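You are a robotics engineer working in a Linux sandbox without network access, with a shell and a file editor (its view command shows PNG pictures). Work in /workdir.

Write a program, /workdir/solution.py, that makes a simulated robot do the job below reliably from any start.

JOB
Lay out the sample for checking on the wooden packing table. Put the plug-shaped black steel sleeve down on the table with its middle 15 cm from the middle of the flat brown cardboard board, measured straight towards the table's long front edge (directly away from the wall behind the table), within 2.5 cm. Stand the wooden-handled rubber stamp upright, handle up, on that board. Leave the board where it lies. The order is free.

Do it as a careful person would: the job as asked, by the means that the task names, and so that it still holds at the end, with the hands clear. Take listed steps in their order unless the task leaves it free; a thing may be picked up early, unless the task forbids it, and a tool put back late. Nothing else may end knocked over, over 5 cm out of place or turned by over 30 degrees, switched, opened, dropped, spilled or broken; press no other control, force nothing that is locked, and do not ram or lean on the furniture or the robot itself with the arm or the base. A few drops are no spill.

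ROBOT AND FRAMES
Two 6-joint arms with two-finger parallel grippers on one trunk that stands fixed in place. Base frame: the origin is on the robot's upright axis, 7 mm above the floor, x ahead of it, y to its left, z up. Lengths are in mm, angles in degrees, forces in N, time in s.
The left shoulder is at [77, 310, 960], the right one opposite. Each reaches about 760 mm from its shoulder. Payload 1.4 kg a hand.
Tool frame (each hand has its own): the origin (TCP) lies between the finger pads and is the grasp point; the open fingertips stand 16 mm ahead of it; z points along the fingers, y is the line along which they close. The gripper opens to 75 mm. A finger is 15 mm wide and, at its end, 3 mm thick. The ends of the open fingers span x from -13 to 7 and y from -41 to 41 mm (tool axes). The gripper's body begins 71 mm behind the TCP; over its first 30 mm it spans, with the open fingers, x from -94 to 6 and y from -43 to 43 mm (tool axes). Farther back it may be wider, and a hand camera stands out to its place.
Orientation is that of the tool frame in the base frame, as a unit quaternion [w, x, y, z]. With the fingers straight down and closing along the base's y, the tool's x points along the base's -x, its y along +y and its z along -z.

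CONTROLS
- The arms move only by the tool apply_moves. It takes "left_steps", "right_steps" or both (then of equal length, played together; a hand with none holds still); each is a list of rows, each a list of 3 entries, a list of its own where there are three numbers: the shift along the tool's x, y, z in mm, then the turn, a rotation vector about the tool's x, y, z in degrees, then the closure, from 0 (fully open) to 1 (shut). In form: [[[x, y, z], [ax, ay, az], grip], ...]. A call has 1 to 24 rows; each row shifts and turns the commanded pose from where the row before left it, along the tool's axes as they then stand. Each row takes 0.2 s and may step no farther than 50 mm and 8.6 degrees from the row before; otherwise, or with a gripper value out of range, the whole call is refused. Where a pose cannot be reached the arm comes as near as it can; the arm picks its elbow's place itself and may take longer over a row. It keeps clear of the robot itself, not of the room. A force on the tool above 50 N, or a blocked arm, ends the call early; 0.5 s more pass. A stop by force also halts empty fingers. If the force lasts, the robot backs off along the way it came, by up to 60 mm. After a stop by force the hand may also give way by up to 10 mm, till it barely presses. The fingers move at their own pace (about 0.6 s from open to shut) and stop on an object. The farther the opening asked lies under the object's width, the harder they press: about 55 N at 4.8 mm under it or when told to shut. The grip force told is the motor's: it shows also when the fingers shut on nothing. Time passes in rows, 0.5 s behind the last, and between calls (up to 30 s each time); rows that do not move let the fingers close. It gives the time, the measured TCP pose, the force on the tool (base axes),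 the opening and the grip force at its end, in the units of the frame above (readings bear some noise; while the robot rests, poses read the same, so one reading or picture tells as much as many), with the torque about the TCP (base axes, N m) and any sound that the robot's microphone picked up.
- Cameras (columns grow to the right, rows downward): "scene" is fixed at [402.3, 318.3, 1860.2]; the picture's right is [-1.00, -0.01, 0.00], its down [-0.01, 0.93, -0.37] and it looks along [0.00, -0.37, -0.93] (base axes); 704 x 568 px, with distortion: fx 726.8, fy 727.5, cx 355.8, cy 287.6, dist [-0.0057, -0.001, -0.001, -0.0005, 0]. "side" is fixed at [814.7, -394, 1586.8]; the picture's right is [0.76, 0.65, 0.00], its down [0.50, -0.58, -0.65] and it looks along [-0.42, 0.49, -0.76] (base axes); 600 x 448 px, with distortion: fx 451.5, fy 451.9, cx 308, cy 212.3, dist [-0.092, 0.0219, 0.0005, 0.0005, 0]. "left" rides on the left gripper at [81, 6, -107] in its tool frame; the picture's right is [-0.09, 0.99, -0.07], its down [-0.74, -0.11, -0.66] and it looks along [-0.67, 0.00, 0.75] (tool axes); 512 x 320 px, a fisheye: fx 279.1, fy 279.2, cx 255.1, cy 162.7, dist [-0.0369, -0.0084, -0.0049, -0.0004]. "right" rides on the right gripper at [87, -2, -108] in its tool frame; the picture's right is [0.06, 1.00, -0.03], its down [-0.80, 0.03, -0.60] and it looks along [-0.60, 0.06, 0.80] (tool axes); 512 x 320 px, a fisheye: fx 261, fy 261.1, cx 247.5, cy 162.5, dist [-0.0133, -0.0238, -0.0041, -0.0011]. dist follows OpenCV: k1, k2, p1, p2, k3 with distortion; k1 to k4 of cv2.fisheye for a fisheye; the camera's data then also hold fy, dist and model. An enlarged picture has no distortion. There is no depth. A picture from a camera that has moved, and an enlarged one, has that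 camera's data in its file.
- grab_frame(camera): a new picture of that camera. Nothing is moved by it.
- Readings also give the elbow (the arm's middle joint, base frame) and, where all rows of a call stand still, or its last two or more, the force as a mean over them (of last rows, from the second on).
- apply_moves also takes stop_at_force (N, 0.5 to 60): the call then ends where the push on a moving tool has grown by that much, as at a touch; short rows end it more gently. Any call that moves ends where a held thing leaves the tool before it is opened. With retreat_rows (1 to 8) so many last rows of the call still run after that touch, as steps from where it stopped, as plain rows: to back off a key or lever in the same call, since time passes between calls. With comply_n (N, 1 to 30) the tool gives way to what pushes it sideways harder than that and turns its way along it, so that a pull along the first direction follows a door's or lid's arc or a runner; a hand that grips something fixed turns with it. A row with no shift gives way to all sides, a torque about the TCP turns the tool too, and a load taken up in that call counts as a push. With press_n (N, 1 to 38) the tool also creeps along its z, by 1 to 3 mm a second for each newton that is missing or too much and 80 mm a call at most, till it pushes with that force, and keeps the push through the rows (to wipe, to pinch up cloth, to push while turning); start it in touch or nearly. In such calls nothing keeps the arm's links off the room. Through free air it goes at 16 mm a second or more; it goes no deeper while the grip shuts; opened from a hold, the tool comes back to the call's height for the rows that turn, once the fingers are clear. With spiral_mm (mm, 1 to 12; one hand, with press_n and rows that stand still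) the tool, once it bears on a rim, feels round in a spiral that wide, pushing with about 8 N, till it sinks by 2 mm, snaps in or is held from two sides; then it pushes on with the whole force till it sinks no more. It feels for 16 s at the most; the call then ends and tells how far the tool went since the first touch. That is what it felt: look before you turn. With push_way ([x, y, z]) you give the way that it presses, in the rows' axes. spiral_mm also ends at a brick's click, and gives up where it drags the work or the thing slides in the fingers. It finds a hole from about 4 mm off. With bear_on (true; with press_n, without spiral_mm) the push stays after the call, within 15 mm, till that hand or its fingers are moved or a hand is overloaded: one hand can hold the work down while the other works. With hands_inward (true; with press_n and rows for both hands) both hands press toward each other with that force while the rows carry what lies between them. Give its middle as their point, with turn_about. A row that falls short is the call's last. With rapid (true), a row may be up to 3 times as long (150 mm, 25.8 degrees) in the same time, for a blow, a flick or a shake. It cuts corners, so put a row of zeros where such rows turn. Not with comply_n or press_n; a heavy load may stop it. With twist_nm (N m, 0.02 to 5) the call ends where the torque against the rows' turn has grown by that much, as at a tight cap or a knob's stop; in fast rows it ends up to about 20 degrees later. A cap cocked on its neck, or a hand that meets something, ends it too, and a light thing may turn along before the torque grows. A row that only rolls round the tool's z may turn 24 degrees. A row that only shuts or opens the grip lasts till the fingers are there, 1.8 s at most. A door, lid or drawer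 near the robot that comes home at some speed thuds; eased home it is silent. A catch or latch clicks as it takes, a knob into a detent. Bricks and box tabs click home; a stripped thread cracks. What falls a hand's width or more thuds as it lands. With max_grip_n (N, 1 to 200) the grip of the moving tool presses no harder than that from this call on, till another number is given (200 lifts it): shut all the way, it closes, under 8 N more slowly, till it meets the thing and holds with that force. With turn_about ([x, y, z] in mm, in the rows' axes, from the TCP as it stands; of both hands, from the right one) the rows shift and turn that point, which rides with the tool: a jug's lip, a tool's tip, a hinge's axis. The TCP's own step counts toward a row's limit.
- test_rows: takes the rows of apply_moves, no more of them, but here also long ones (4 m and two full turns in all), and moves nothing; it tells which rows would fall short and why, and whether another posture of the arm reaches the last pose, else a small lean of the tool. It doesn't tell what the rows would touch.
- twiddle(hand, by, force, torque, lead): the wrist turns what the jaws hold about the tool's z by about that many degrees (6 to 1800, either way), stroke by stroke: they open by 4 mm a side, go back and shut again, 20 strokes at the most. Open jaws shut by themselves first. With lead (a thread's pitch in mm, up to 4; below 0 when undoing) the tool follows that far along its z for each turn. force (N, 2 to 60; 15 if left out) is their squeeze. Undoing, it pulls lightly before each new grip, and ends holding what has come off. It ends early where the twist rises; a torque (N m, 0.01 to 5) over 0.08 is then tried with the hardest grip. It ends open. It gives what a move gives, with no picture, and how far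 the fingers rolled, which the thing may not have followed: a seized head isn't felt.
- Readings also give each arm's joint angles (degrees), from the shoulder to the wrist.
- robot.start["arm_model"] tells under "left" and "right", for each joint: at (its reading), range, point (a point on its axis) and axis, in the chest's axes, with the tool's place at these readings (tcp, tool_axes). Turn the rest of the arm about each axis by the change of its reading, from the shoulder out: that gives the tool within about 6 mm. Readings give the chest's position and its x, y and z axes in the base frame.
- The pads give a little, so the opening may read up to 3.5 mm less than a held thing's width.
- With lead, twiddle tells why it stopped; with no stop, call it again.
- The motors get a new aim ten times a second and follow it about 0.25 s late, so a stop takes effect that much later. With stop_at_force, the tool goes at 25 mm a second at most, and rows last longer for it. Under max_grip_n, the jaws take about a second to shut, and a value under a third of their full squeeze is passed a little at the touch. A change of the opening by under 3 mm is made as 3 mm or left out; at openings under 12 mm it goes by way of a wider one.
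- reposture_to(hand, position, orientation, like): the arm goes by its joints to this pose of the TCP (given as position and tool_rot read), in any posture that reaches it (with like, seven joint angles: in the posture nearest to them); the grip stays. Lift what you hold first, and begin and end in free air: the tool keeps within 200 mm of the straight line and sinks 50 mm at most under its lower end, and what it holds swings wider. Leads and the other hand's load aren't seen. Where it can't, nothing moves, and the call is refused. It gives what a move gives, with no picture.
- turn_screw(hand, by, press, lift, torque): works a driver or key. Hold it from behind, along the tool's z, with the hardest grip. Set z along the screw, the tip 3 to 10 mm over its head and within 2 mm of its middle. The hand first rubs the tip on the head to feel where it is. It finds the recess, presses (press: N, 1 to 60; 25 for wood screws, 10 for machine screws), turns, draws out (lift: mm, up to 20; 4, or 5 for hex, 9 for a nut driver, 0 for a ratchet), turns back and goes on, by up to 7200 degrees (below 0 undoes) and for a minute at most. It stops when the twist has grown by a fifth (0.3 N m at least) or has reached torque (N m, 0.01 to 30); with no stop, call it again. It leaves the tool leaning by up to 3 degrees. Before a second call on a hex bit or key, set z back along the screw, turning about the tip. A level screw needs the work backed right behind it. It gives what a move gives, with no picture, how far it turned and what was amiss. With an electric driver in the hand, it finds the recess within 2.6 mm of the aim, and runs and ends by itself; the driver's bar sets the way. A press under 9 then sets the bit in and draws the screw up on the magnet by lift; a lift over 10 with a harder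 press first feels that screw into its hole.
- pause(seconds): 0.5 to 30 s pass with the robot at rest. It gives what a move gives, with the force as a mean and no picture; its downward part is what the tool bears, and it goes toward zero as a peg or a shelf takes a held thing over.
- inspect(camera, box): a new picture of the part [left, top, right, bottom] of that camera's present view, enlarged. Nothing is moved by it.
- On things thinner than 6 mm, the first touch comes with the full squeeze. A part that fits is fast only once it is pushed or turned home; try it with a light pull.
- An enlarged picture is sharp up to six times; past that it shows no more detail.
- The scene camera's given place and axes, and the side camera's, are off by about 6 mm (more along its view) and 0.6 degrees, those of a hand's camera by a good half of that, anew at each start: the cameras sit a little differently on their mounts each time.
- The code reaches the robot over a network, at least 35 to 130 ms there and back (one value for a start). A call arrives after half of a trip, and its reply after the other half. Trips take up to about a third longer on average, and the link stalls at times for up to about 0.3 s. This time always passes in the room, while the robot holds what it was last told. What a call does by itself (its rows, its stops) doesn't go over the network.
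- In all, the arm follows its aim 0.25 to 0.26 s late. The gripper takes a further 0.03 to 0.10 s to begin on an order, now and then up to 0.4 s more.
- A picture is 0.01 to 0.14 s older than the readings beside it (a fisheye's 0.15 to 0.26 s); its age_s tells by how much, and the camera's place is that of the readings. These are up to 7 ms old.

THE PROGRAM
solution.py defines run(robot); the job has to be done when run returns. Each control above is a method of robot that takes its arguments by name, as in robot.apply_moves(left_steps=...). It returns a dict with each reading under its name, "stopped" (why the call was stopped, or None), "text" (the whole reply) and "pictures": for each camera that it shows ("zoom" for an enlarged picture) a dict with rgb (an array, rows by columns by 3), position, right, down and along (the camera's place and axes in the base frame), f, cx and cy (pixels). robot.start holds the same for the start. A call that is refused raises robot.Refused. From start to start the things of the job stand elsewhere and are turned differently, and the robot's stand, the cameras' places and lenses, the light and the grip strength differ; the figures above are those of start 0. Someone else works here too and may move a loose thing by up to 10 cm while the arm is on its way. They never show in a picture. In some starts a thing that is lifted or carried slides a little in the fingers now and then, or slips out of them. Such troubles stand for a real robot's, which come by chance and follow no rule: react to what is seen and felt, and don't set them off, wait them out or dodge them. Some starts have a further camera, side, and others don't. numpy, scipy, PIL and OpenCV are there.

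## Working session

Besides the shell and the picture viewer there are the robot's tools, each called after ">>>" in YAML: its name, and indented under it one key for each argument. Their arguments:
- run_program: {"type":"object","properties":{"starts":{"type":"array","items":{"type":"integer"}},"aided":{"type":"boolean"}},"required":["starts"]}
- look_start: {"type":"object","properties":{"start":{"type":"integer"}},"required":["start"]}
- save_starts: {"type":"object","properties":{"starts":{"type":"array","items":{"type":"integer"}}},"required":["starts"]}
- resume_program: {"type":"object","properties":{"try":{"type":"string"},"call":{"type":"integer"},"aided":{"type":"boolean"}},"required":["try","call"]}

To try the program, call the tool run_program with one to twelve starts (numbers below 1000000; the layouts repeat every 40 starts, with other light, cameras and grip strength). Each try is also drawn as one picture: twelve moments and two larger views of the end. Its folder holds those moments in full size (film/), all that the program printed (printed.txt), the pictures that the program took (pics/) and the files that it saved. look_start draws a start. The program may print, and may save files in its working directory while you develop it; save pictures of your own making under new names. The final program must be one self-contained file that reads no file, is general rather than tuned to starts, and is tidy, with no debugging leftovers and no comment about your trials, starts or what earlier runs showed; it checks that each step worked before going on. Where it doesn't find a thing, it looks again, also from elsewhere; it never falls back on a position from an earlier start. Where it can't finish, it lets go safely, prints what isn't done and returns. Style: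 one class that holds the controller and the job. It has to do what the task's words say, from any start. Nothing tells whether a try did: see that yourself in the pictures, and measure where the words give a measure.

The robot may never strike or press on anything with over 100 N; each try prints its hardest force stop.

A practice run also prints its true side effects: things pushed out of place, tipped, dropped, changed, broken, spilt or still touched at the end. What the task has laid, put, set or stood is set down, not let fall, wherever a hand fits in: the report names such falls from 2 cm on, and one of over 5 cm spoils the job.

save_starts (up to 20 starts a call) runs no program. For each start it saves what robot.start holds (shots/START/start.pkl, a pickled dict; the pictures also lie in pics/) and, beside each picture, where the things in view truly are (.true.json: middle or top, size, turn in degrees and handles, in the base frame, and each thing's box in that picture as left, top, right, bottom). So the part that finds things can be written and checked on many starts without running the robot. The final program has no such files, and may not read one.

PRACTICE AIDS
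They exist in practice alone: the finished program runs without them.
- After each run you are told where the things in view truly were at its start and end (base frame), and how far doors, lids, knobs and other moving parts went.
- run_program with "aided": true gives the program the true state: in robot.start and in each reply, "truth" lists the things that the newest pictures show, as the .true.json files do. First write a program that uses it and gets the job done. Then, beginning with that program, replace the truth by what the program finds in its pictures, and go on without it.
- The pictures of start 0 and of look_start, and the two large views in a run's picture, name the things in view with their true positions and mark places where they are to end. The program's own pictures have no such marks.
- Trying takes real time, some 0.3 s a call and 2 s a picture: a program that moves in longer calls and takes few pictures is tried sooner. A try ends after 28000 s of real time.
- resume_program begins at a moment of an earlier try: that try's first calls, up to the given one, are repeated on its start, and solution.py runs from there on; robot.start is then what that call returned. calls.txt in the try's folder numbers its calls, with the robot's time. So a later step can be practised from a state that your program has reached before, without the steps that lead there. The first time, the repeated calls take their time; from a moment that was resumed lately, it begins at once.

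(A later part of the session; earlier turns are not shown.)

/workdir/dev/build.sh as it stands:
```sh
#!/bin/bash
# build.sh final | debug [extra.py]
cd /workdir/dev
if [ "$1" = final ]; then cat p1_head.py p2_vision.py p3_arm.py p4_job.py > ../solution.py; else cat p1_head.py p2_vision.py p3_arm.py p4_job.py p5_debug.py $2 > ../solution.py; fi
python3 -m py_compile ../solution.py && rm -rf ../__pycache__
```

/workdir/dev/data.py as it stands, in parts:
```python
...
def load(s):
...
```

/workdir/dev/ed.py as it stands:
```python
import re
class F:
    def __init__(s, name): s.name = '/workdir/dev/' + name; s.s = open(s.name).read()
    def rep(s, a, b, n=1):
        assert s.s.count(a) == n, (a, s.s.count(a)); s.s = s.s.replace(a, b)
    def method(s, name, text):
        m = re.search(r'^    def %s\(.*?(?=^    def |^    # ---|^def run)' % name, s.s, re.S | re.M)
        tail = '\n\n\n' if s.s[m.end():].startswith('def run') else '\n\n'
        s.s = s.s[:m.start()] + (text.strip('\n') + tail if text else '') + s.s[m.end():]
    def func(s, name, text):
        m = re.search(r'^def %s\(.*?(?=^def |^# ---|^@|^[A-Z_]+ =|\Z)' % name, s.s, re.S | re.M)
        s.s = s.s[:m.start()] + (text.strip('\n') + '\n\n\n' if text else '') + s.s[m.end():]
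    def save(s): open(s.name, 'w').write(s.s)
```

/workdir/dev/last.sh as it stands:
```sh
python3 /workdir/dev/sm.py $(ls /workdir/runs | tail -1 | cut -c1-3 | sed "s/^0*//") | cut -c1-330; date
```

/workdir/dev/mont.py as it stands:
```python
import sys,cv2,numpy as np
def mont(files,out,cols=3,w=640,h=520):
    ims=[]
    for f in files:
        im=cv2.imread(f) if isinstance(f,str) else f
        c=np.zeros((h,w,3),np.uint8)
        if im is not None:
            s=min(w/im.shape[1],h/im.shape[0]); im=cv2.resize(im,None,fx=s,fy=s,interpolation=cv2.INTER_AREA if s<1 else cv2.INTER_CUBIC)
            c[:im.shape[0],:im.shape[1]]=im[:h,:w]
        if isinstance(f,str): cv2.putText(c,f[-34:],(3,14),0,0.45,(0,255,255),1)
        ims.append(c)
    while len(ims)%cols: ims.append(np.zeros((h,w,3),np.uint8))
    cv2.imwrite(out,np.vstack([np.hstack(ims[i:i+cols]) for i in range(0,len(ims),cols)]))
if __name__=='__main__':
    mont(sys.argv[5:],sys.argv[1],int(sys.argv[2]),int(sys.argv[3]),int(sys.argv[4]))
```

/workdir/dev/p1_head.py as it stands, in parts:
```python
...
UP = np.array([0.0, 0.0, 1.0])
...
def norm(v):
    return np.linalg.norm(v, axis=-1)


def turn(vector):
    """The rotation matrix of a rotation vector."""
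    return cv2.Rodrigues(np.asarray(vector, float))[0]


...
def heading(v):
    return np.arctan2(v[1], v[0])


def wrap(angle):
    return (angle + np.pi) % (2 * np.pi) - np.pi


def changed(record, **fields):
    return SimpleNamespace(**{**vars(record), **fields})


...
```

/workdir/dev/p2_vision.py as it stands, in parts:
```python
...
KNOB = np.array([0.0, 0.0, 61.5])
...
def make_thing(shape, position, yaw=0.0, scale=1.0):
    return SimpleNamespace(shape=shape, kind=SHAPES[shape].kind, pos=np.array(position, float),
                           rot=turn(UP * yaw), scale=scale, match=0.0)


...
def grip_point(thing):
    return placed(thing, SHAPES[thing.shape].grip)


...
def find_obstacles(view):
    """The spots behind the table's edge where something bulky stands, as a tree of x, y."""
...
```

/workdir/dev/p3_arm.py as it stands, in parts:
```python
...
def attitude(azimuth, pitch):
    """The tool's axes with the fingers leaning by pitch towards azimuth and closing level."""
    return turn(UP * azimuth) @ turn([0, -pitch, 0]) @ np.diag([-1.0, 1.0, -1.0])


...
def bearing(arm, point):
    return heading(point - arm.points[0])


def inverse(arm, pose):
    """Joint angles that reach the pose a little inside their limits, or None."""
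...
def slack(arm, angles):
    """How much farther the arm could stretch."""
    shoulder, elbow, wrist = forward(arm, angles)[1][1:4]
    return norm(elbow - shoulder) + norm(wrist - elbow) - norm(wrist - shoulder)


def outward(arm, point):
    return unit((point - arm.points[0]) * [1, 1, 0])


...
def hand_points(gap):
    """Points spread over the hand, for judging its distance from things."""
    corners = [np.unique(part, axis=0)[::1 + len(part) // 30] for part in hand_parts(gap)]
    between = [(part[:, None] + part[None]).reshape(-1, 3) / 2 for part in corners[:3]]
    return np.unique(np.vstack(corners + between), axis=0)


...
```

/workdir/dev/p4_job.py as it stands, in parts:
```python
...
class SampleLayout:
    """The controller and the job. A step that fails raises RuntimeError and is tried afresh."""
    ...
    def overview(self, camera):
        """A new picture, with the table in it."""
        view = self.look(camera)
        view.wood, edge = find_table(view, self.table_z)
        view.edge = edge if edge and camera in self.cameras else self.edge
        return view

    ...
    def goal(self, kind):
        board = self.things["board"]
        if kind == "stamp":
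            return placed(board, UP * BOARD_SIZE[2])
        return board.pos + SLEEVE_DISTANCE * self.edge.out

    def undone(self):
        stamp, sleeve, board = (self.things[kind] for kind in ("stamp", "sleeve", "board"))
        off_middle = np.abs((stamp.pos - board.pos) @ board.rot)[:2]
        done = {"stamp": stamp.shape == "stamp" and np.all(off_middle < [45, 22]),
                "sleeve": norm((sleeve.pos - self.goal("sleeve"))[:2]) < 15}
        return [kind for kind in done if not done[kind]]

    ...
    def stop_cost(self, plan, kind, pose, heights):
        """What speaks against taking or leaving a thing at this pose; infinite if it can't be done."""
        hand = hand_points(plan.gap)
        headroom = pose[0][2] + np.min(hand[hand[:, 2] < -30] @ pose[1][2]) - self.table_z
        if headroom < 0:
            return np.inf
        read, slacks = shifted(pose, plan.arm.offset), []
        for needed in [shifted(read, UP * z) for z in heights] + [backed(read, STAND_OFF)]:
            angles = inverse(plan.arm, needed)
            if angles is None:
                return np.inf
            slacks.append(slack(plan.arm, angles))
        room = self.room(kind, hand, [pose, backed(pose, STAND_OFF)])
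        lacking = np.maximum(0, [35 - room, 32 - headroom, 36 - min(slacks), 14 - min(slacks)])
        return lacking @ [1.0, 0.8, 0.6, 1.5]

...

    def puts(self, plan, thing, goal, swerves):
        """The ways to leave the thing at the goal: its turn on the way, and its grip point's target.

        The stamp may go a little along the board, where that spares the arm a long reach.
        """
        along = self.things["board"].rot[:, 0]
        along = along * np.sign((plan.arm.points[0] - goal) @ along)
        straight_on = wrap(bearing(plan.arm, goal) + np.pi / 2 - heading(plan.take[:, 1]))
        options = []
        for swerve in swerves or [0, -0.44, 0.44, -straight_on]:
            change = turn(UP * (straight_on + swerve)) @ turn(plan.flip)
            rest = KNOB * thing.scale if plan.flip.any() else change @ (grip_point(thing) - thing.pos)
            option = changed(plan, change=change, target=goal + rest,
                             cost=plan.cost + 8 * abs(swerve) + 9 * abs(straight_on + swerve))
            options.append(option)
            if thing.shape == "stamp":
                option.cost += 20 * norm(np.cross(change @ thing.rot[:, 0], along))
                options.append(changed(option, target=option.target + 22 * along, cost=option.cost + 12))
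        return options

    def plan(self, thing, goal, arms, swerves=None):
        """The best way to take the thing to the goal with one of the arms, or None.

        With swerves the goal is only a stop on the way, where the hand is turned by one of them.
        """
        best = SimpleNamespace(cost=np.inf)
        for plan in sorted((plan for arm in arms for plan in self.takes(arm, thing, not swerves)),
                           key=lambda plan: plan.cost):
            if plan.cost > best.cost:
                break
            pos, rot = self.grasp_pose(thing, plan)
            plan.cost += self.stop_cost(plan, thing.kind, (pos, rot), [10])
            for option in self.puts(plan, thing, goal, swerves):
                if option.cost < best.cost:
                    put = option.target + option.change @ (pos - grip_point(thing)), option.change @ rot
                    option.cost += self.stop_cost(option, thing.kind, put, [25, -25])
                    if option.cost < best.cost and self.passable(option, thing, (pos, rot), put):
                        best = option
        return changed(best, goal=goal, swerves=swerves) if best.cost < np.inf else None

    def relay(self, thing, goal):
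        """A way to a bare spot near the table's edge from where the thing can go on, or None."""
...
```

View /workdir/runs/029_start30/film.png

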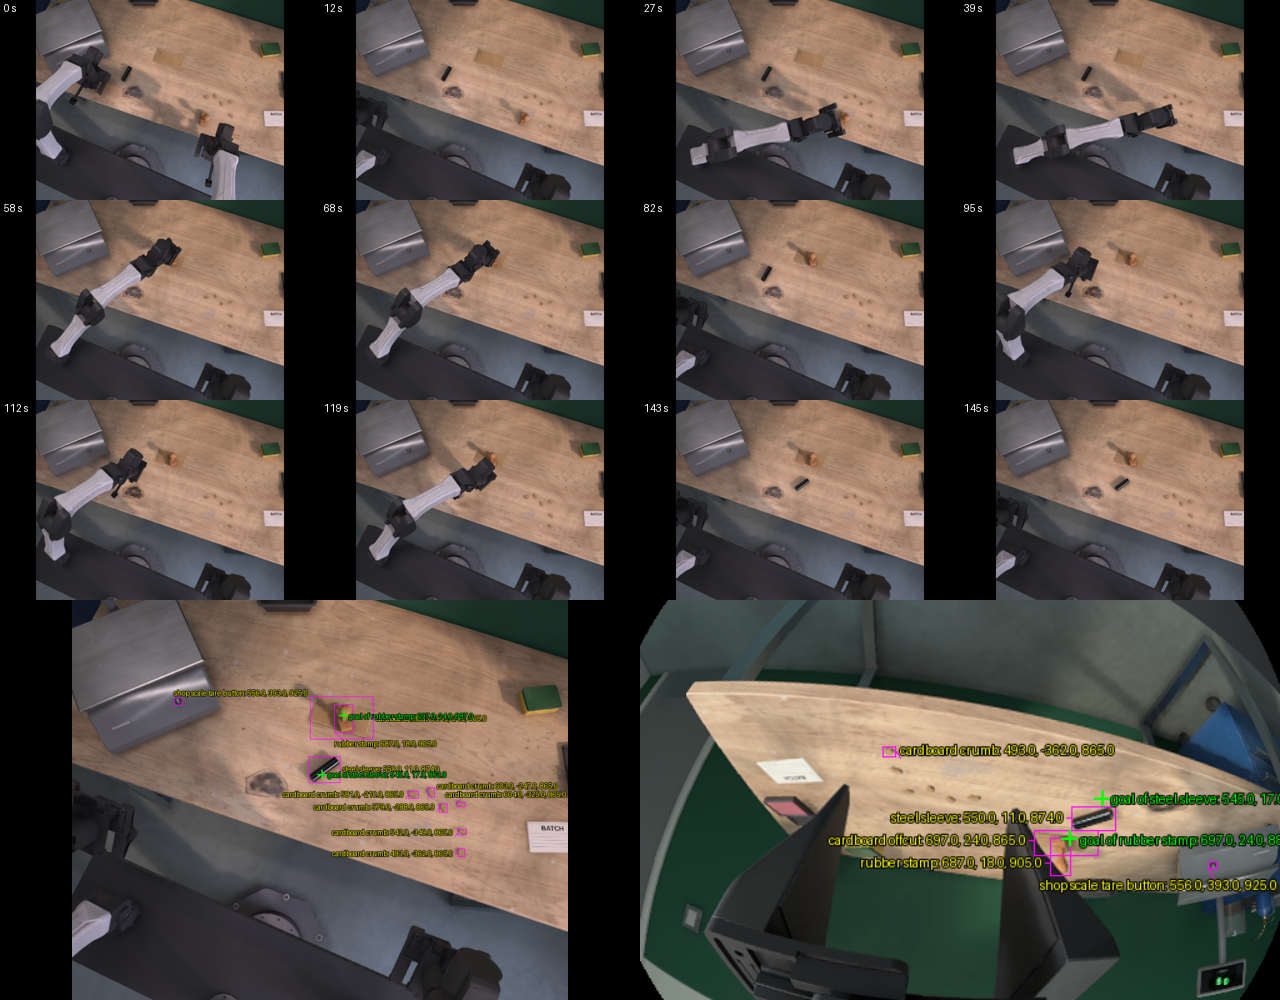

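View /workdir/runs/030_start37/film.png

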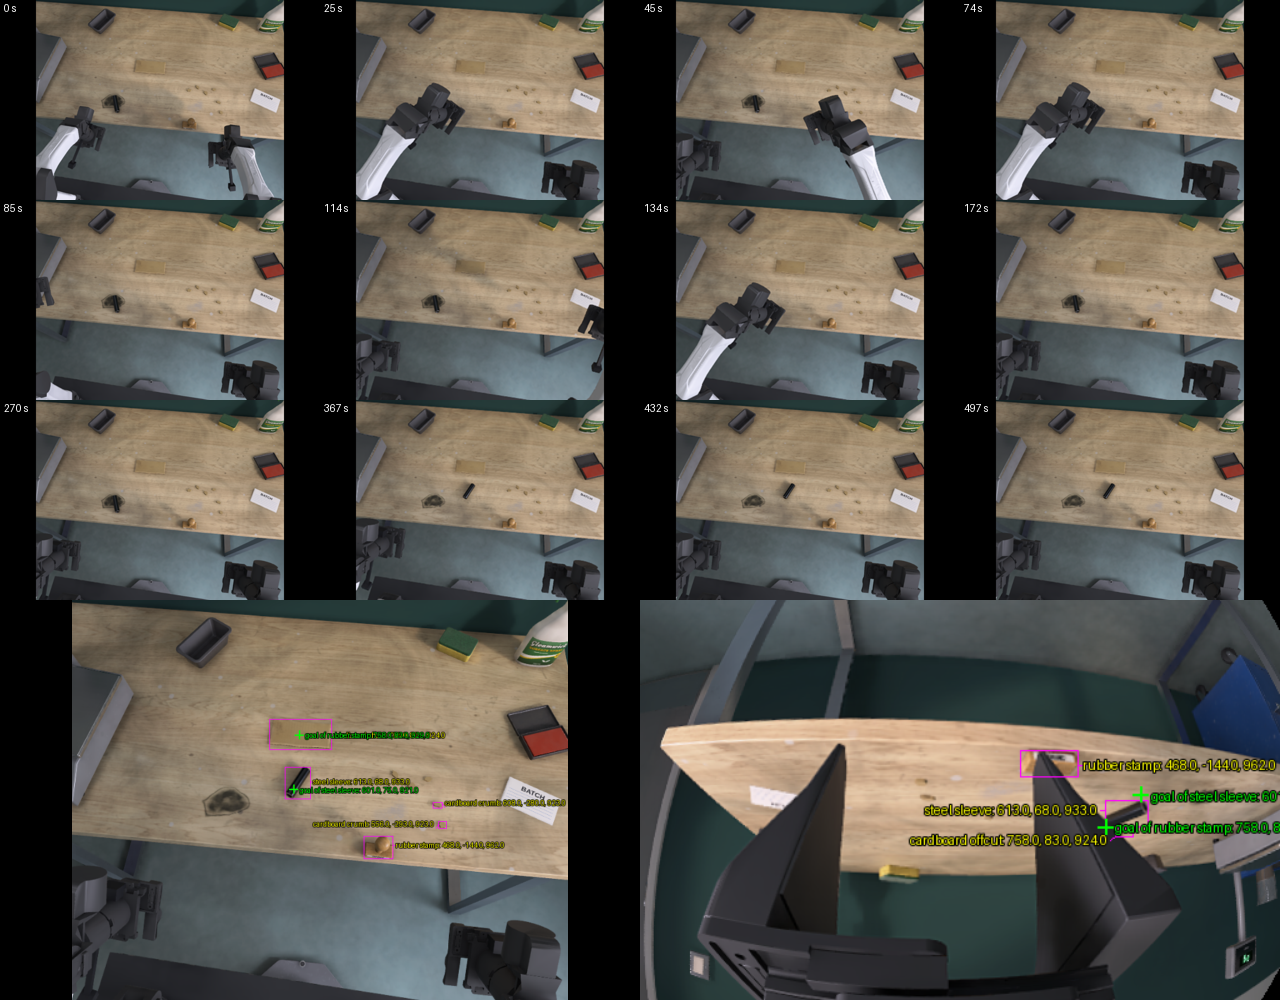

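```bash
cd /workdir && cp solution.py dev/solution_v030.py && head -70 runs/030_start37/calls.txt | cut -c1-130; ls runs/030_start37/pics | head -30; cat dev/t6.py; cat dev/vl.py
```

```text
1 2.8 s apply_moves
2 5.5 s apply_moves
3 8.5 s apply_moves
4 11.1 s apply_moves
5 11.2 s grab_frame
6 11.8 s inspect
7 12.4 s inspect
8 13.0 s inspect
9 13.2 s inspect
10 13.4 s inspect
11 13.7 s inspect
12 13.9 s grab_frame
13 14.3 s inspect
14 14.7 s inspect
15 15.2 s inspect
16 15.3 s inspect
17 15.5 s inspect
18 15.7 s inspect
19 20.0 s apply_moves
20 20.1 s grab_frame
21 20.8 s inspect
22 21.3 s inspect
23 22.0 s inspect
24 22.2 s inspect
25 22.4 s inspect
26 22.7 s inspect
27 22.9 s grab_frame
28 23.3 s inspect
29 23.9 s inspect
30 24.3 s inspect
31 24.9 s inspect
32 25.1 s inspect
33 25.3 s inspect
34 25.5 s inspect
35 25.7 s grab_frame
36 25.9 s inspect
37 26.4 s inspect
38 26.8 s inspect
39 27.3 s inspect
40 27.5 s inspect
41 27.7 s inspect
42 31.0 s apply_moves
43 31.1 s grab_frame
44 31.7 s inspect
45 32.2 s inspect
46 32.9 s inspect
47 33.1 s inspect
48 33.3 s inspect
49 33.5 s inspect
50 33.7 s grab_frame
51 34.0 s inspect
52 34.4 s inspect
53 35.0 s inspect
54 35.1 s inspect
55 35.3 s inspect
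56 35.5 s inspect
57 35.7 s grab_frame
58 36.1 s inspect
59 36.4 s inspect
60 36.5 s inspect
61 36.7 s inspect
62 40.8 s apply_moves
63 45.0 s apply_moves
64 45.2 s grab_frame
65 45.8 s inspect
66 46.2 s inspect
67 47.0 s inspect
68 47.2 s inspect
69 47.4 s inspect
70 47.6 s inspect
000_left.json
000_left.png
000_right.json
000_right.png
000_scene.json
000_scene.png
000_side.json
000_side.png
007_scene.json
007_scene.png
008_zoom.json
008_zoom.png
009_zoom.json
009_zoom.png
010_zoom.json
010_zoom.png
011_zoom.json
011_zoom.png
012_zoom.json
012_zoom.png
013_zoom.json
013_zoom.png
014_side.json
014_side.png
015_zoom.json
015_zoom.png
016_zoom.json
016_zoom.png
017_zoom.json
017_zoom.png
# offline planner test: t6.py mode seed   (mode: plain | moved | fallen)
exec(open('p1_head.py').read()+open('p2_vision.py').read()+open('p3_arm.py').read()+open('p4_job.py').read())
from data import *; import sys,time
class R:
    Refused=KeyError
    def __init__(s,d): s.start=d
    def grab_frame(s,camera): return s.start
mode=sys.argv[1]; rnd=np.random.default_rng(int(sys.argv[2])); N={'board':'cardboard offcut','stamp':'rubber stamp','sleeve':'steel sleeve'}; out=[]
for s in [s for s in STARTS if s<40]:
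    d,T=load(s); j=SampleLayout(R(d)); j.table_z=z=T['packing table top']['top'][2]; v=j.overview('scene'); j.edge=v.edge; j.obstacles=find_obstacles(v)
    j.things={k:make_thing(k,T[n]['centre'][:2]+[z],np.radians(T[n]['yaw']),z/885) for k,n in N.items()}
    if mode=='moved':
        for t in j.things.values():
            while True:
                p=t.pos+turn(UP*rnd.uniform(0,7))@[rnd.uniform(50,100),0,0]*(t.kind!='board')
                if (p-j.edge.point)@j.edge.out<-45 and all(distance_from(o,p[None])>45 for o in j.things.values() if o is not t) or t.kind=='board': break
            t.pos=p; t.rot=turn(UP*rnd.uniform(-.5,.5)*(t.kind!='board'))@t.rot
    if mode=='fallen':
        a=rnd.uniform(0,.9); j.things['stamp']=make_thing('stamp on its side',(1-a)*j.things['stamp'].pos+a*j.things['board'].pos,rnd.uniform(0,7),z/885)
    line='%d:'%s; t0=time.time()
    for k in ('stamp','sleeve')[:1 if mode=='fallen' else 2]:
        t=j.things[k]; g=j.goal(k); p=j.plan(t,g,j.arms) or j.relay(t,g)
        line+=' NONE' if not p else ' %s%s%.0f/%.0f'%('R' if p.swerves else '',p.arm.name[0],np.degrees(np.arccos(-p.take[2,2])),p.cost)
        if k=='stamp': t.pos=g
        elif mode=='plain': line+=' o%.0f'%min(999,j.obstacles.query(t.pos[:2])[0])
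    out.append(line+' %.0fs'%(time.time()-t0))
print(' | '.join(out))
# vl.py RUN idx... : draw logged fits
exec(open('/workdir/dev/p1_head.py').read()+open('/workdir/dev/p2_vision.py').read()+open('/workdir/dev/p3_arm.py').read())
import sys,glob,pickle; from mont import mont
np.set_printoptions(precision=2,suppress=True,linewidth=200)
def loadlog(r): return pickle.load(open(glob.glob('/workdir/runs/%03d_start%s/log.pkl'%(int(str(r).split('_')[0]),(str(r)+'_*').split('_')[1]))[0],'rb'))
def viewof(e):
    v=make_view(e['pic']); v.pos=e['pos'].copy(); v.hidden=np.unpackbits(e['hidden'])[:v.hidden.size].reshape(v.hidden.shape).astype(bool); v.camera=e['camera']; return v
def draw(im,v,t,col,k):
    pts=outline(v,t)[0]
    for p in project(v,placed(t,pts)): cv2.circle(im,tuple(np.round((p+.5)*k-.5).astype(int).tolist()),1,col,-1)
def pic(e,i=''):
    v=viewof(e); k=2 if v.size[0]<600 and v.fisheye else 1
    im=cv2.resize(np.ascontiguousarray(np.asarray(e['pic']['rgb'])[...,::-1]),None,fx=k,fy=k,interpolation=cv2.INTER_CUBIC)
    cs=cv2.findContours(cv2.resize(v.hidden.astype(np.uint8),None,fx=k,fy=k),cv2.RETR_LIST,cv2.CHAIN_APPROX_NONE)[0]; cv2.drawContours(im,cs,-1,(255,128,0),1)
    if e.get('guess') is not None: draw(im,v,e['guess'],(0,0,255),k)
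    if e.get('res') is not None: draw(im,v,e['res'],(0,255,0),k)
    cv2.putText(im,'#%s %s'%(i,e['camera']),(5,25),0,0.8,(0,255,255),2); return im
if __name__=='__main__':
    L=loadlog(sys.argv[1]); idx=[int(a) for a in sys.argv[2:]]
    ims=[pic(L[i],i) for i in idx]; fish=all(L[i]['camera'] in('left','right') for i in idx)
    mont(ims,'/tmp/o.png',*((2,896,560) if fish else (3,600,520)))
def crop(e,i=''):
    im=pic(e,i); v=viewof(e); t=e.get('res') or e['guess']; k=2 if v.fisheye else 1
    P=project(v,placed(t,np.vstack(SHAPES[t.shape].parts)))*k; c=((P.min(0)+P.max(0))/2).astype(int); h=int(np.ptp(P,axis=0).max()*.6+40); c=np.clip(c,0,v.size*k)
    im=cv2.resize(np.pad(im,((h,h),(h,h),(0,0)))[c[1]:c[1]+2*h,c[0]:c[0]+2*h],(400,400)); cv2.putText(im,'%s m%.2f'%(i,t.match),(5,20),0,0.6,(0,255,255),2); return im
```

>>> save_starts:
  starts: [28,29,30,31,32,33,35,36,37,38,39,77,117,157]

```text
shots/28: start.pkl, pics/000_scene.true.json, pics/000_right.true.json, pics/000_left.true.json, pics/000_side.true.json
shots/29: start.pkl, pics/000_scene.true.json, pics/000_right.true.json, pics/000_left.true.json, pics/000_side.true.json
shots/30: start.pkl, pics/000_scene.true.json, pics/000_right.true.json, pics/000_left.true.json, pics/000_side.true.json
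shots/31: start.pkl, pics/000_scene.true.json, pics/000_right.true.json, pics/000_left.true.json, pics/000_side.true.json
shots/32: start.pkl, pics/000_scene.true.json, pics/000_right.true.json, pics/000_left.true.json, pics/000_side.true.json
shots/33: start.pkl, pics/000_scene.true.json, pics/000_right.true.json, pics/000_left.true.json, pics/000_side.true.json
shots/35: start.pkl, pics/000_scene.true.json, pics/000_right.true.json, pics/000_left.true.json, pics/000_side.true.json
shots/36: start.pkl, pics/000_scene.true.json, pics/000_right.true.json, pics/000_left.true.json, pics/000_side.true.json
shots/37: start.pkl, pics/000_scene.true.json, pics/000_right.true.json, pics/000_left.true.json, pics/000_side.true.json
shots/38: start.pkl, pics/000_scene.true.json, pics/000_right.true.json, pics/000_left.true.json, pics/000_side.true.json
shots/39: start.pkl, pics/000_scene.true.json, pics/000_right.true.json, pics/000_left.true.json, pics/000_side.true.json
shots/77: start.pkl, pics/000_scene.true.json, pics/000_right.true.json, pics/000_left.true.json, pics/000_side.true.json
shots/117: start.pkl, pics/000_scene.true.json, pics/000_right.true.json, pics/000_left.true.json, pics/000_side.true.json
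shots/157: start.pkl, pics/000_scene.true.json, pics/000_right.true.json, pics/000_left.true.json, pics/000_side.true.json
```

```bash
cd /workdir/dev && cat data.py && cat > t24.py <<'E'
exec(open('p1_head.py').read()+open('p2_vision.py').read()+open('p3_arm.py').read()+open('p4_job.py').read())
from data import *; import sys,time
np.set_printoptions(precision=1,suppress=True,linewidth=200)
class R:
    Refused=KeyError
    def __init__(s,d): s.start=d
    def grab_frame(s,camera): return s.start
N={'board':'cardboard offcut','stamp':'rubber stamp','sleeve':'steel sleeve'}
def setup(s):
    d,T=load(s); j=SampleLayout(R(d)); j.table_z=z=T['packing table top']['top'][2]; v=j.overview('scene'); j.edge=v.edge; j.obstacles=find_obstacles(v)
    j.things={k:make_thing(k,T[n]['centre'][:2]+[z],np.radians(T[n]['yaw']),z/885) for k,n in N.items()}
    return j
def show(p): return ' NONE' if not p else ' %s%s%.0f/%.0f'%('R%s'%p.goal[:2] if p.swerves else '',p.arm.name[0],np.degrees(np.arccos(-p.take[2,2])),p.cost)
if __name__=='__main__':
    j=setup(37); t=j.things['stamp']; g=j.goal('stamp')
    print(show(j.plan(t,g,j.arms)),show(j.relay(t,g)))
    for arm in j.arms:
        print(arm.name,arm.points[:2],np.degrees(arm.limits))
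        for nm,p in(('take',grip_point(t)),('put',g+KNOB*t.scale)):
            print(nm,'dist %.0f'%norm((p-arm.points[0])[:2]),'bearing %.0f'%np.degrees(bearing(arm,p)),[(pit,int(slack(arm,a))) for pit in range(30,90,4) for a in [inverse(arm,(p,attitude(bearing(arm,p),np.radians(pit))))] if a is not None])
    for dx in (-15,0,15):
      for dz in (-15,0,15):
        j=setup(37)
        for x in j.things.values(): x.pos=x.pos+[dx,0,dz]
        j.table_z+=dz; j.edge.point=j.edge.point+[dx,0,dz]; t=j.things['stamp']; g=j.goal('stamp')
        print(dx,dz,show(j.plan(t,g,j.arms) or j.relay(t,g)))
E
python3 t24.py
```

```text
import pickle,json,glob,os,numpy as np
STARTS=sorted(int(os.path.basename(p)) for p in glob.glob('/workdir/shots/*') if os.path.exists(p+'/start.pkl'))
def load(s):
    d=pickle.load(open(f'/workdir/shots/{s}/start.pkl','rb')); T={}; cr=[]
    for f in sorted(glob.glob(f'/workdir/shots/{s}/pics/*.true.json')):
        for t in json.load(open(f))['things']:
            T.setdefault(t['name'],t)
            if t['name']=='cardboard crumb' and t['centre'] not in cr: cr.append(t['centre'])
    T['crumbs']=cr
    return d,T
 NONE  NONE
left [[ 60.1 300.  919.1]
 [ 80.1 299.9 960. ]] [[-148.  -88.    2.  -88.    2. -118.]
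 [ 173.  118.  175.   88.  178.  118.]]
take dist 603 bearing -47 [(42, 5), (46, 22), (50, 38), (54, 55), (58, 71), (62, 86), (66, 101), (70, 115), (74, 128), (78, 140), (82, 150), (86, 159)]
put dist 731 bearing -17 [(74, 5), (78, 15), (82, 25), (86, 33)]
right [[  60.1 -300.   919.1]
 [  80.1 -299.9  960. ]] [[-148.  -88.    2.  -88.    2. -118.]
 [ 173.  118.  175.   88.  178.  118.]]
take dist 437 bearing 21 [(30, 95), (34, 111), (38, 128), (42, 145), (46, 162), (50, 179), (54, 196), (58, 213), (62, 230), (66, 246), (70, 262), (74, 277), (78, 291), (82, 305), (86, 316)]
put dist 796 bearing 29 []
-15 -15  l68/168
-15 0  NONE
-15 15  NONE
0 -15  NONE
0 0  NONE
0 15  NONE
15 -15  NONE
15 0  NONE
15 15  NONE
```

```bash
cd /workdir/dev && cat > t25.py <<'E'
from t24 import *
import json,glob
from PIL import Image
from mont import mont
j=setup(37); t=j.things['stamp']; g=j.goal('stamp'); arm=j.arms[0]; p=g+KNOB*t.scale
for pit in (64,66,68,70,72):
    rot=attitude(bearing(arm,p),np.radians(pit)); h=hand_points(75.)
    print(pit,'headroom at take %.0f'%(KNOB[2]*t.scale+2*rot[2,0]+np.min(h[h[:,2]<-30]@rot[2])),[(dz,next(d for d in range(-20,80) if inverse(arm,(p+2*rot[:,0]+UP*dz-d*outward(arm,p),rot)) is not None)) for dz in (-25,0,10,25)])
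print([(s,int(min(norm(np.array(T['cardboard offcut']['centre'])-[77,y,960]) for y in(310,-310)))) for s in STARTS if s<40 for d,T in [load(s)]])
ims=[]
for n in (10,17,41):
  for k in (0,1):
    f=glob.glob('/workdir/runs/030_start37/pics/%03d_*.png'%(n+k))[0]; im=cv2.imread(f); cv2.putText(im,f[-12:],(5,25),0,.8,(0,255,255),2); ims.append(im)
for n in (37,40):
    f=glob.glob('/workdir/runs/030_start37/pics/%03d_*.png'%(n))[0]; im=cv2.imread(f); cv2.putText(im,f[-12:],(5,25),0,.8,(0,255,255),2); ims.append(im)
mont(ims,'/tmp/o.png',4,400,400)
print(open('/workdir/runs/030_start37/pics/010_zoom.json').read())
E
python3 t25.py
```

```text
64 headroom at take 11 [(-25, 21), (0, 30), (10, 33), (25, 39)]
66 headroom at take 6 [(-25, 14), (0, 22), (10, 26), (25, 31)]
68 headroom at take 1 [(-25, 8), (0, 15), (10, 19), (25, 24)]
70 headroom at take -4 [(-25, 1), (0, 8), (10, 12), (25, 17)]
72 headroom at take -8 [(-25, -5), (0, 2), (10, 5), (25, 10)]
[(0, 679), (1, 606), (2, 571), (3, 622), (4, 688), (5, 671), (6, 576), (7, 607), (8, 532), (9, 593), (10, 665), (11, 569), (12, 627), (13, 632), (14, 615), (15, 677), (16, 596), (17, 595), (18, 682), (19, 572), (20, 675), (21, 622), (23, 661), (24, 664), (25, 695), (26, 623), (27, 614), (28, 552), (29, 597), (30, 683), (31, 518), (32, 596), (33, 691), (35, 610), (36, 585), (37, 718), (38, 711), (39, 645)]Traceback (most recent call last):
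  File "/workdir/dev/t25.py", line 15, in <module>
    f=glob.glob('/workdir/runs/030_start37/pics/%03d_*.png'%(n))[0]; im=cv2.imread(f); cv2.putText(im,f[-12:],(5,25),0,.8,(0,255,255),2); ims.append(im)
      ~~~~~~~~~~~~~~~~~~~~~~~~~~~~~~~~~~~~~~~~~~~~~~~~~~~~~~~~~~^^^
IndexError: list index out of range
```

View /tmp/o.png

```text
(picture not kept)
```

```bash
cd /workdir/dev && cp p4_job.py p4_job.bak30 && cp p2_vision.py p2_vision.bak30 && (python3 t6.py plain 0 > /tmp/plan_old.txt) && python3 - <<'E'
from ed import F
f=F('p4_job.py')
f.method('puts','''
    def puts(self, plan, thing, goal, swerves):
        """The ways to leave the thing at the goal: its turn on the way, and its grip point's target.

        To spare the arm a long reach the stamp may stand nearer to it, with its foot still on the board.
        """
        sides = self.things["board"].rot.T[:2]
        nearer = sides * np.sign(sides @ (plan.arm.points[0] - goal))[:, None]
        straight_on = wrap(bearing(plan.arm, goal) + np.pi / 2 - heading(plan.take[:, 1]))
        options = []
        for swerve in swerves or [0, -0.44, 0.44, -straight_on]:
            change = turn(UP * (straight_on + swerve)) @ turn(plan.flip)
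            rest = KNOB * thing.scale if plan.flip.any() else change @ (grip_point(thing) - thing.pos)
            option = changed(plan, change=change, target=goal + rest,
                             cost=plan.cost + 8 * abs(swerve) + 9 * abs(straight_on + swerve))
            options.append(option)
            if thing.shape == "stamp":
                option.cost += 20 * abs(change @ thing.rot[:, 0] @ sides[1])
                options += [changed(option, target=option.target + shift @ nearer, cost=option.cost + cost)
                            for shift, cost in (([22, 0], 12), ([26, 10], 45), ([32, 18], 70))]
        return options
''')
f.rep("put, [25, -25])","put, [0, -25])")
f.rep("36 - min(slacks), 14 - min(slacks)","39 - min(slacks), 17 - min(slacks)")
f.rep("off_middle < [45, 22]","off_middle < [48, 26]")
f.save()
E
python3 t24.py | grep -v -E '^(take|put|left|right| \[)'; python3 t6.py plain 0 > /tmp/plan_new.txt; python3 - <<'E'
import re
a,b=[[re.sub(r' o\d+.*','',x.strip()) for x in open('/tmp/plan_%s.txt'%n).read().split('|')] for n in('old','new')]
print(' | '.join(x+' >'+y.split(':')[1] for x,y in zip(a,b)))
E
./build.sh debug
```

```text
 l68/212  R[ 528.7 -141.9]r30/32
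-15 -15  l68/156
-15 0  l68/167
-15 15  l68/177
0 -15  l68/202
0 0  l68/212
0 15  l66/235
15 -15  l68/243
15 0  NONE
15 15  NONE
0: r58/93 r33/36 > r56/88 r36/38 | 1: r54/73 l36/52 > r52/71 l36/54 | 2: r42/52 l36/50 > r40/50 l36/52 | 3: r52/68 r27/29 > r50/67 r27/29 | 4: r60/121 l30/36 > r58/116 l30/35 | 5: l56/87 l24/29 > l56/84 l24/28 | 6: l40/45 l15/63 > l40/45 l15/63 | 7: r46/65 l27/34 > r44/63 l27/34 | 8: r32/40 l24/34 > r30/38 l21/33 | 9: r52/64 r48/129 > r50/62 r48/135 | 10: l54/85 l21/25 > l54/83 l21/22 | 11: r38/51 l39/64 > r36/50 l39/70 | 12: l56/95 l30/32 > l56/89 l27/30 | 13: l54/72 l21/24 > l54/69 l21/24 | 14: r46/53 r36/79 > r46/53 l39/77 | 15: l60/115 l30/32 > l60/110 l27/29 | 16: r52/57 l30/35 > r50/55 l30/35 | 17: r50/63 l36/42 > r48/61 l36/44 | 18: r56/109 l30/37 > r58/105 l30/37 | 19: r40/51 l27/34 > r38/49 l24/31 | 20: l56/101 l27/31 > l56/98 l24/29 | 21: l46/51 l15/20 > l46/50 l15/20 | 23: r64/113 r30/71 > r62/104 r30/69 | 24: r64/127 l39/76 > r62/118 l42/75 | 25: r60/126 r39/78 > r60/121 r36/81 | 26: l56/75 l21/24 > l56/71 l21/24 | 27: r54/74 r21/24 > r54/70 r21/24 | 28: l50/72 l15/19 > l50/74 l15/19 | 29: r50/70 l27/31 > r50/68 l24/30 | 30: l60/120 l33/75 > l60/118 l33/74 | 31: l42/65 l15/16 > l38/62 l15/16 | 32: l52/61 l18/21 > l50/59 l18/21 | 33: r56/109 l30/35 > r56/104 l30/35 | 35: l56/67 l21/25 > l54/63 l21/25 | 36: r50/61 l42/78 > r48/59 l39/71 | 37: NONE l39/63 > l68/212 l39/59 | 38: r64/138 r33/34 > r64/134 r33/34 | 39: r54/58 l21/24 > r54/57 l21/24
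```

>>> run_program:
  starts: [37,77,117]
  aided: true

```text
start 37: the program ran to its end; ended at 343 s after 485 calls; force stops 0; side effects: none; picture: runs/032_start37/film.png
truly, at the start (base frame, mm): steel sleeve middle [522.0, 214.0, 933.0], turned -158.0 degrees; packing table top top [802.0, 123.0, 921.0], turned -87.0 degrees; rubber stamp middle [468.0, -144.0, 962.0], turned -88.0 degrees; cardboard offcut middle [758.0, 83.0, 924.0], turned 93.0 degrees; cardboard crumb middle [556.0, -293.0, 923.0], turned -146.0 degrees; cardboard crumb middle [608.0, -280.0, 923.0], turned -99.0 degrees; cardboard crumb middle [649.0, -214.0, 923.0], turned -140.0 degrees; cardboard crumb middle [674.0, -255.0, 923.0], turned 104.0 degrees; cardboard crumb middle [653.0, -131.0, 923.0], turned 98.0 degrees; cardboard crumb middle [675.0, -172.0, 923.0], turned -140.0 degrees; batch card middle [652.0, -509.0, 922.0], turned -110.0 degrees
truly, at the end (base frame, mm): steel sleeve middle [621.0, 87.0, 934.0], turned 155.0 degrees; packing table top top [802.0, 123.0, 921.0], turned -87.0 degrees; rubber stamp middle [740.0, 109.0, 967.0], turned -83.0 degrees; cardboard offcut middle [758.0, 83.0, 924.0], turned 93.0 degrees; cardboard crumb middle [556.0, -293.0, 923.0], turned -146.0 degrees; cardboard crumb middle [608.0, -280.0, 923.0], turned -99.0 degrees
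truly, parts that move: shop scale tare button slides from 0 (shut) to 2 (open) mm: -0 at the start, -0 to -0 on the way, -0 at the end

start 77: the program ran to its end; ended at 395 s after 397 calls; force stops 0; side effects: none; picture: runs/032_start77/film.png
truly, at the start (base frame, mm): steel sleeve middle [522.0, 214.0, 933.0], turned -158.0 degrees; packing table top top [802.0, 123.0, 921.0], turned -87.0 degrees; rubber stamp middle [468.0, -144.0, 962.0], turned -88.0 degrees; cardboard offcut middle [758.0, 83.0, 924.0], turned 93.0 degrees; cardboard crumb middle [556.0, -293.0, 923.0], turned -146.0 degrees; cardboard crumb middle [608.0, -280.0, 923.0], turned -99.0 degrees; cardboard crumb middle [649.0, -214.0, 923.0], turned -140.0 degrees; cardboard crumb middle [674.0, -255.0, 923.0], turned 104.0 degrees; cardboard crumb middle [653.0, -131.0, 923.0], turned 98.0 degrees; cardboard crumb middle [675.0, -172.0, 923.0], turned -140.0 degrees; batch card middle [652.0, -509.0, 922.0], turned -110.0 degrees
truly, at the end (base frame, mm): steel sleeve middle [616.0, 78.0, 934.0], turned 159.0 degrees; packing table top top [802.0, 123.0, 921.0], turned -87.0 degrees; rubber stamp middle [737.0, 106.0, 967.0], turned -83.0 degrees; cardboard offcut middle [758.0, 83.0, 924.0], turned 93.0 degrees; cardboard crumb middle [556.0, -293.0, 923.0], turned -146.0 degrees; cardboard crumb middle [608.0, -280.0, 923.0], turned -99.0 degrees
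truly, parts that move: shop scale tare button slides from 0 (shut) to 2 (open) mm: -0 at the start, -0 to -0 on the way, -0 at the end

start 117: the program ran to its end; ended at 137 s after 125 calls; force stops 0; side effects: none; picture: runs/032_start117/film.png
truly, at the start (base frame, mm): steel sleeve middle [522.0, 214.0, 933.0], turned -158.0 degrees; packing table top top [802.0, 123.0, 921.0], turned -87.0 degrees; rubber stamp middle [468.0, -144.0, 962.0], turned -88.0 degrees; cardboard offcut middle [758.0, 83.0, 924.0], turned 93.0 degrees; cardboard crumb middle [556.0, -293.0, 923.0], turned -146.0 degrees; cardboard crumb middle [608.0, -280.0, 923.0], turned -99.0 degrees; cardboard crumb middle [649.0, -214.0, 923.0], turned -140.0 degrees; cardboard crumb middle [674.0, -255.0, 923.0], turned 104.0 degrees; cardboard crumb middle [653.0, -131.0, 923.0], turned 98.0 degrees; cardboard crumb middle [675.0, -172.0, 923.0], turned -140.0 degrees; batch card middle [652.0, -509.0, 922.0], turned -110.0 degrees; shop scale tare button middle [519.0, 671.0, 988.0], slid to -0.0 (shut 0.0, open 2.0)
truly, at the end (base frame, mm): steel sleeve middle [609.0, 73.0, 934.0], turned 159.0 degrees; packing table top top [802.0, 123.0, 921.0], turned -87.0 degrees; rubber stamp middle [738.0, 107.0, 967.0], turned -83.0 degrees; cardboard offcut middle [758.0, 83.0, 924.0], turned 93.0 degrees; cardboard crumb middle [556.0, -293.0, 923.0], turned -146.0 degrees; cardboard crumb middle [608.0, -280.0, 923.0], turned -99.0 degrees
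truly, parts that move: shop scale tare button slides from 0 (shut) to 2 (open) mm: -0 at the start, -0 to -0 on the way, -0 at the end
```

```bash
cd /workdir && bash dev/last.sh; for s in 37 77 117; do echo == $s; grep "examine.* sleeve" runs/031_start$s/printed.txt | head -14 | cut -c1-110; done
```

```text
== 032_start117
SURVEY c8 scene dz 1 dout 0.1 | board (3 15) m0.78 | stamp (2 15) m0.91 | sleeve (3 14) m0.83 sl.err (-86 138) st.err (-213 301)
   c13 stamp left pitch 68 az -21 turn 5 nudge 28 cost 213 | .84 .68 .78 .76 .77(0 0 1) H.82(3 -0 -1)f23 H.81(2 -0 -0)f29 H.85(2 -0 -0)f24 H.83(2 -0 -0)f40 H.80(2 -1 -0)f31 H.74(2 0 1)f32 H.68(2 0 0)f33 H.74(-1 0 4)f39 B.68(6 -5 -4) T-34(1 -0) foot 5 tilt 0
S m0.86 m0.86 m0.92 sl.err (-86 138) st.err (29 15)
   c71 sleeve left pitch 39 az 22 turn -42 cost 61 | .79 .79 .76 T-28(-2 0) .72(2 -3 4) H.85(1 0 4)f22 H.80(2 -1 5)f30 H.87(1 -0 4)f25 H.88(2 0 4)f28 T-29(2 -1) foot 0 tilt 3
S m0.87 m0.87 m0.99 sl.err (2 -2) st.err (30 16)
Done.
RESULT t 134 sleeve err 2 stamp (25 19) relyaw 4.0 tilt 0
== 032_start37
Trouble: can't see the sleeve
Trouble: can't see the sleeve
Trouble: can't see the sleeve
SURVEY c319 scene dz -5 dout -0.9 | board (9 -1) m0.63 | stamp (3 -6) m0.80 | sleeve (8 3) m0.53 sl.err (-87 141) st.err (-221 304)
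   c324 stamp left pitch 68 az -23 turn 5 nudge 37 cost 233 | .83 .71 .75 .72 .77(-0 0 2) H.71(-1 -0 1)f26 H.76(-1 -0 1)f32 H.74(-1 -0 2)f31 H.79(-1 -0 2)f42 H.86(-4 0 6)f32 H.86(-4 0 5)f33 H.85(-4 1 5)f32 H.84(-4 0 5)f34 B.71(-8 -7 0) H.89(-4 0 5)f10 B.70(7 -5 -0) H.84(-4 0 5)f22 B.72(-5 3 -1) T-18(1 -1) foot 5 tilt 0
S m0.66 m0.81 m0.66 sl.err (-102 134) st.err (26 15)
   c432 sleeve left pitch 39 az 26 turn -47 cost 74 | .74 .79 .77 T-31(-1 1) sight #374 sleeve FAIL H.78(3 1 1)f25 H.72(6 2 7)f30 H.66(8 3 4)f29 H.71(8 4 5)f30 H.67(8 4 5)f27 T-28(3 -1) foot 0 tilt 1
S m0.66 m0.82 m0.92 sl.err (9 9) st.err (26 15)
Done.
RESULT t 341 sleeve err 17 stamp (27 17) relyaw 4.0 tilt 0
== 032_start77
Trouble: can't see the sleeve
Trouble: can't see the sleeve
SURVEY c268 scene dz -1 dout -0.4 | board (17 5) m0.67 | stamp (13 4) m0.85 | sleeve (19 10) m0.56 sl.err (-84 143) st.err (-214 303)
   c268 stamp None 3.6s | c268 stamp left pitch 56 az -21 turn 26 cost 74 | c268 stamp None 1.7s | c268 stamp right pitch 36 az -4 turn -17 cost 49 | c268 stamp None 1.7s | c268 stamp right pitch 32 az -4 turn -11 cost 43 | c268 stamp None 4.6s | c268 stamp right pitch 54 az 46 turn -6 cost 61 | c268 stamp None 1.8s | c268 stamp
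Trouble: no arm can take the stamp to its place
S m0.75 m0.93 m0.62 sl.err (-85 137) st.err (-214 303)
   c274 stamp None 3.4s | c274 stamp left pitch 56 az -21 turn 26 cost 74 | c274 stamp None 1.8s | c274 stamp right pitch 36 az -4 turn -17 cost 49 | c274 stamp None 1.8s | c274 stamp right pitch 32 az -4 turn -11 cost 43 | c274 stamp None 4.5s | c274 stamp right pitch 54 az 46 turn -6 cost 61 | c274 stamp None 1.8s | c274 stamp
Trouble: no arm can take the stamp to its place
S m0.76 m0.93 m0.62 sl.err (-85 137) st.err (-215 303)
   c279 stamp None 3.6s | c279 stamp left pitch 56 az -21 turn 26 cost 74 | c279 stamp None 1.8s | c279 stamp right pitch 36 az -4 turn -17 cost 49 | c279 stamp None 1.9s | c279 stamp right pitch 32 az -4 turn -11 cost 43 | c279 stamp None 4.5s | c279 stamp right pitch 54 az 46 turn -6 cost 61 | c279 stamp None 1.7s | c279 stamp
Trouble: no arm can take the stamp to its place
S m0.75 m0.93 m0.61 sl.err (-85 137) st.err (-214 304)
   c284 stamp None 3.2s | c284 stamp left pitch 56 az -21 turn 26 cost 74 | c284 stamp None 1.7s | c284 stamp right pitch 36 az -4 turn -17 cost 49 | c284 stamp None 1.7s | c284 stamp right pitch 32 az -4 turn -11 cost 43 | c284 stamp None 4.6s | c284 stamp right pitch 54 az 46 turn -6 cost 61 | c284 stamp None 1.8s | c284 stamp
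Trouble: no arm can take the stamp to its place
S m0.75 m0.93 m0.61 sl.err (-86 137) st.err (-214 304)
   c293 sleeve left pitch 39 az 22 turn -43 cost 60 | .78 .78 .77 T-35(-0 -0) sight #270 sleeve FAIL H.73(2 0 5)f23 H.76(4 -0 4)f29 H.69(4 0 3)f22 H.68(5 0 0)f22 T-25(3 -2) foot 0 tilt 2
S m0.75 m0.93 m0.93 sl.err (6 2) st.err (-215 303)
   c349 stamp left pitch 68 az -21 turn 5 nudge 28 cost 207 | .82 .73 .74 .77 .74(-5 -1 1) H.77(6 -0 4)f14 H.83(6 -0 3)f29 H.78(7 -0 3)f45 H.83(6 -0 3)f53 H.79(6 -0 3)f48 H.79(6 -0 3)f46 H.74(6 -0 3)f42 H.80(6 -0 4)f37 B.68(0 -11 -3) H.81(6 -1 3)f34 B.67(-8 4 2) T-27(1 -1) foot 5 tilt 2
S m0.76 m0.79 m0.91 sl.err (6 2) st.err (25 19)
Done.
RESULT t 393 sleeve err 8 stamp (24 20) relyaw 4.0 tilt 0
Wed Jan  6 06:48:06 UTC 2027
== 37
== 77
== 117grep: runs/031_start37/printed.txt: No such file or directory
grep: runs/031_start77/printed.txt: No such file or directory
grep: runs/031_start117/printed.txt: No such file or directory
```

```bash
cd /workdir && grep -n -B7 -A1 "\*\* moved steel" runs/032_start37/printed.txt | cut -c1-150 | head -30; echo; tail -32 runs/032_start37/printed.txt | grep -v "touch_down\|examine" | cut -c1-150; grep -E "held #37[5-9]|sight #37" runs/032_start37/printed.txt | cut -c1-130; for s in 37 77; do echo == $s; grep "examine.* sleeve (5[0-9][0-9] 2[0-9][0-9]" runs/032_start$s/printed.txt | head -11 | cut -c1-110; done
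```

```text
 held #376 sleeve jump (-1 1 -6) m0.72 up (12 3) tool (6 2 7) err (-4 -0 -5) foot 30 tilt 2
  mv c457 316 l convey/glide 6 (587 134 972) lag (-5 3 -6) F (-6 3 -4) g 24.4
 held #377 sleeve jump (-3 2 1) m0.66 up (12 -0) tool (8 3 4) err (-7 3 -4) foot 29 tilt 2
  mv c459 318 l convey/glide 6 (618 91 972) lag (-3 3 -4) F (-6 2 -4) g 24.4
 held #378 sleeve jump (0 0 -0) m0.71 up (12 -4) tool (8 4 5) err (-6 5 -3) foot 30 tilt 2
  mv c461 319 l convey/glide 3 (619 83 970) lag (-4 4 -5) F (-6 2 -3) g 24.4
 held #379 sleeve jump (0 -0 -0) m0.67 up (12 -5) tool (8 4 5) err (-6 5 -4) foot 27 tilt 2
 check #381 scene board (772 66 916) 0.41 -> board (769 76 916) m0.50 s1.006
 check #382 scene board (1108 -355 916) 0.31 -> None
 TOUCH from 964 dz (-6 -19 -22 -26 -26 -26 -27 -28 -28) lag -1 drift (3 -1)
  resting (620 86 934) foot 0 tilt 1
  mv c476 330 l _run_code/let_go 4 (615 85 938) lag (4 4 -1) F (5 -0 2) g 32.5
  mv c477 331 l _run_code/let_go 3 (615 85 938) lag (3 4 -0) F (13 -4 5) g 58.2
  mv c478 333 l _run_code/let_go 6 (583 99 996) lag (3 1 -6) F (4 -2 1) g 58.2
  mv c479 334 l clear_hands/park 3 (583 99 1041) lag (-0 1 4) F (-12 4 -6) g 58.2
  mv c481 341 l park/swing 25 (235 300 1085) lag (1 -3 1) F (1 -2 2) g 74.4
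SURVEY c485 scene dz -5 dout -0.9 | board (10 -1) m0.66 | stamp (12 -2) m0.82 | sleeve (6 -2) m0.92 sl.err (9 9) st.err (26 15)
Done.
RESULT t 341 sleeve err 17 stamp (27 17) relyaw 4.0 tilt 0
.                                                                                                                                                     
 sight #371 sleeve jump (16 13 -6) m0.74 up (0 1) tool (-57 8 144) err (8 7 -10) foot 0 tilt 0
 sight #372 sleeve jump (-3 -3 6) m0.79 up (1 2) tool (-6 1 51) err (5 4 -3) foot 0 tilt 0
 sight #373 sleeve jump (0 -2 1) m0.77 up (1 2) tool (19 -4 31) err (5 2 -3) foot 0 tilt 0
 sight #374 sleeve FAIL
 held #375 sleeve jump (-6 -1 2) m0.78 up (4 1) tool (3 1 1) err (-2 0 2) foot 25 tilt 2
 held #376 sleeve jump (-1 1 -6) m0.72 up (12 3) tool (6 2 7) err (-4 -0 -5) foot 30 tilt 2
 held #377 sleeve jump (-3 2 1) m0.66 up (12 -0) tool (8 3 4) err (-7 3 -4) foot 29 tilt 2
 held #378 sleeve jump (0 0 -0) m0.71 up (12 -4) tool (8 4 5) err (-6 5 -3) foot 30 tilt 2
 held #379 sleeve jump (0 -0 -0) m0.67 up (12 -5) tool (8 4 5) err (-6 5 -4) foot 27 tilt 2
== 37
 examine #3 scene sleeve (542 222 885) 0.49 -> None
 examine #34 left sleeve (537 221 885) 0.47 -> None
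 examine #39 scene sleeve (542 222 885) 0.48 -> None
 examine #59 scene sleeve (542 222 885) 0.49 -> None
 examine #82 scene sleeve (542 222 885) 0.48 -> None
 examine #101 scene sleeve (542 222 885) 0.49 -> None
 examine #133 left sleeve (546 258 885) 0.45 -> None
 examine #137 scene sleeve (542 222 885) 0.48 -> None
 examine #157 scene sleeve (542 222 885) 0.49 -> None
 examine #179 scene sleeve (542 222 885) 0.48 -> None
 examine #197 scene sleeve (542 222 885) 0.49 -> None
== 77
 examine #3 scene sleeve (544 238 885) 0.49 -> None
 examine #15 scene sleeve (544 226 885) 0.49 -> None
 examine #29 left sleeve (539 222 885) 0.54 -> None
 examine #35 scene sleeve (545 239 885) 0.50 -> None
 examine #50 scene sleeve (545 239 885) 0.50 -> None
 examine #71 scene sleeve (545 239 885) 0.50 -> None
 examine #88 scene sleeve (545 239 885) 0.49 -> None
 examine #100 scene sleeve (544 226 885) 0.49 -> None
 examine #114 left sleeve (537 222 885) 0.54 -> None
 examine #120 scene sleeve (545 239 885) 0.50 -> None
 examine #134 scene sleeve (545 239 885) 0.50 -> None
```

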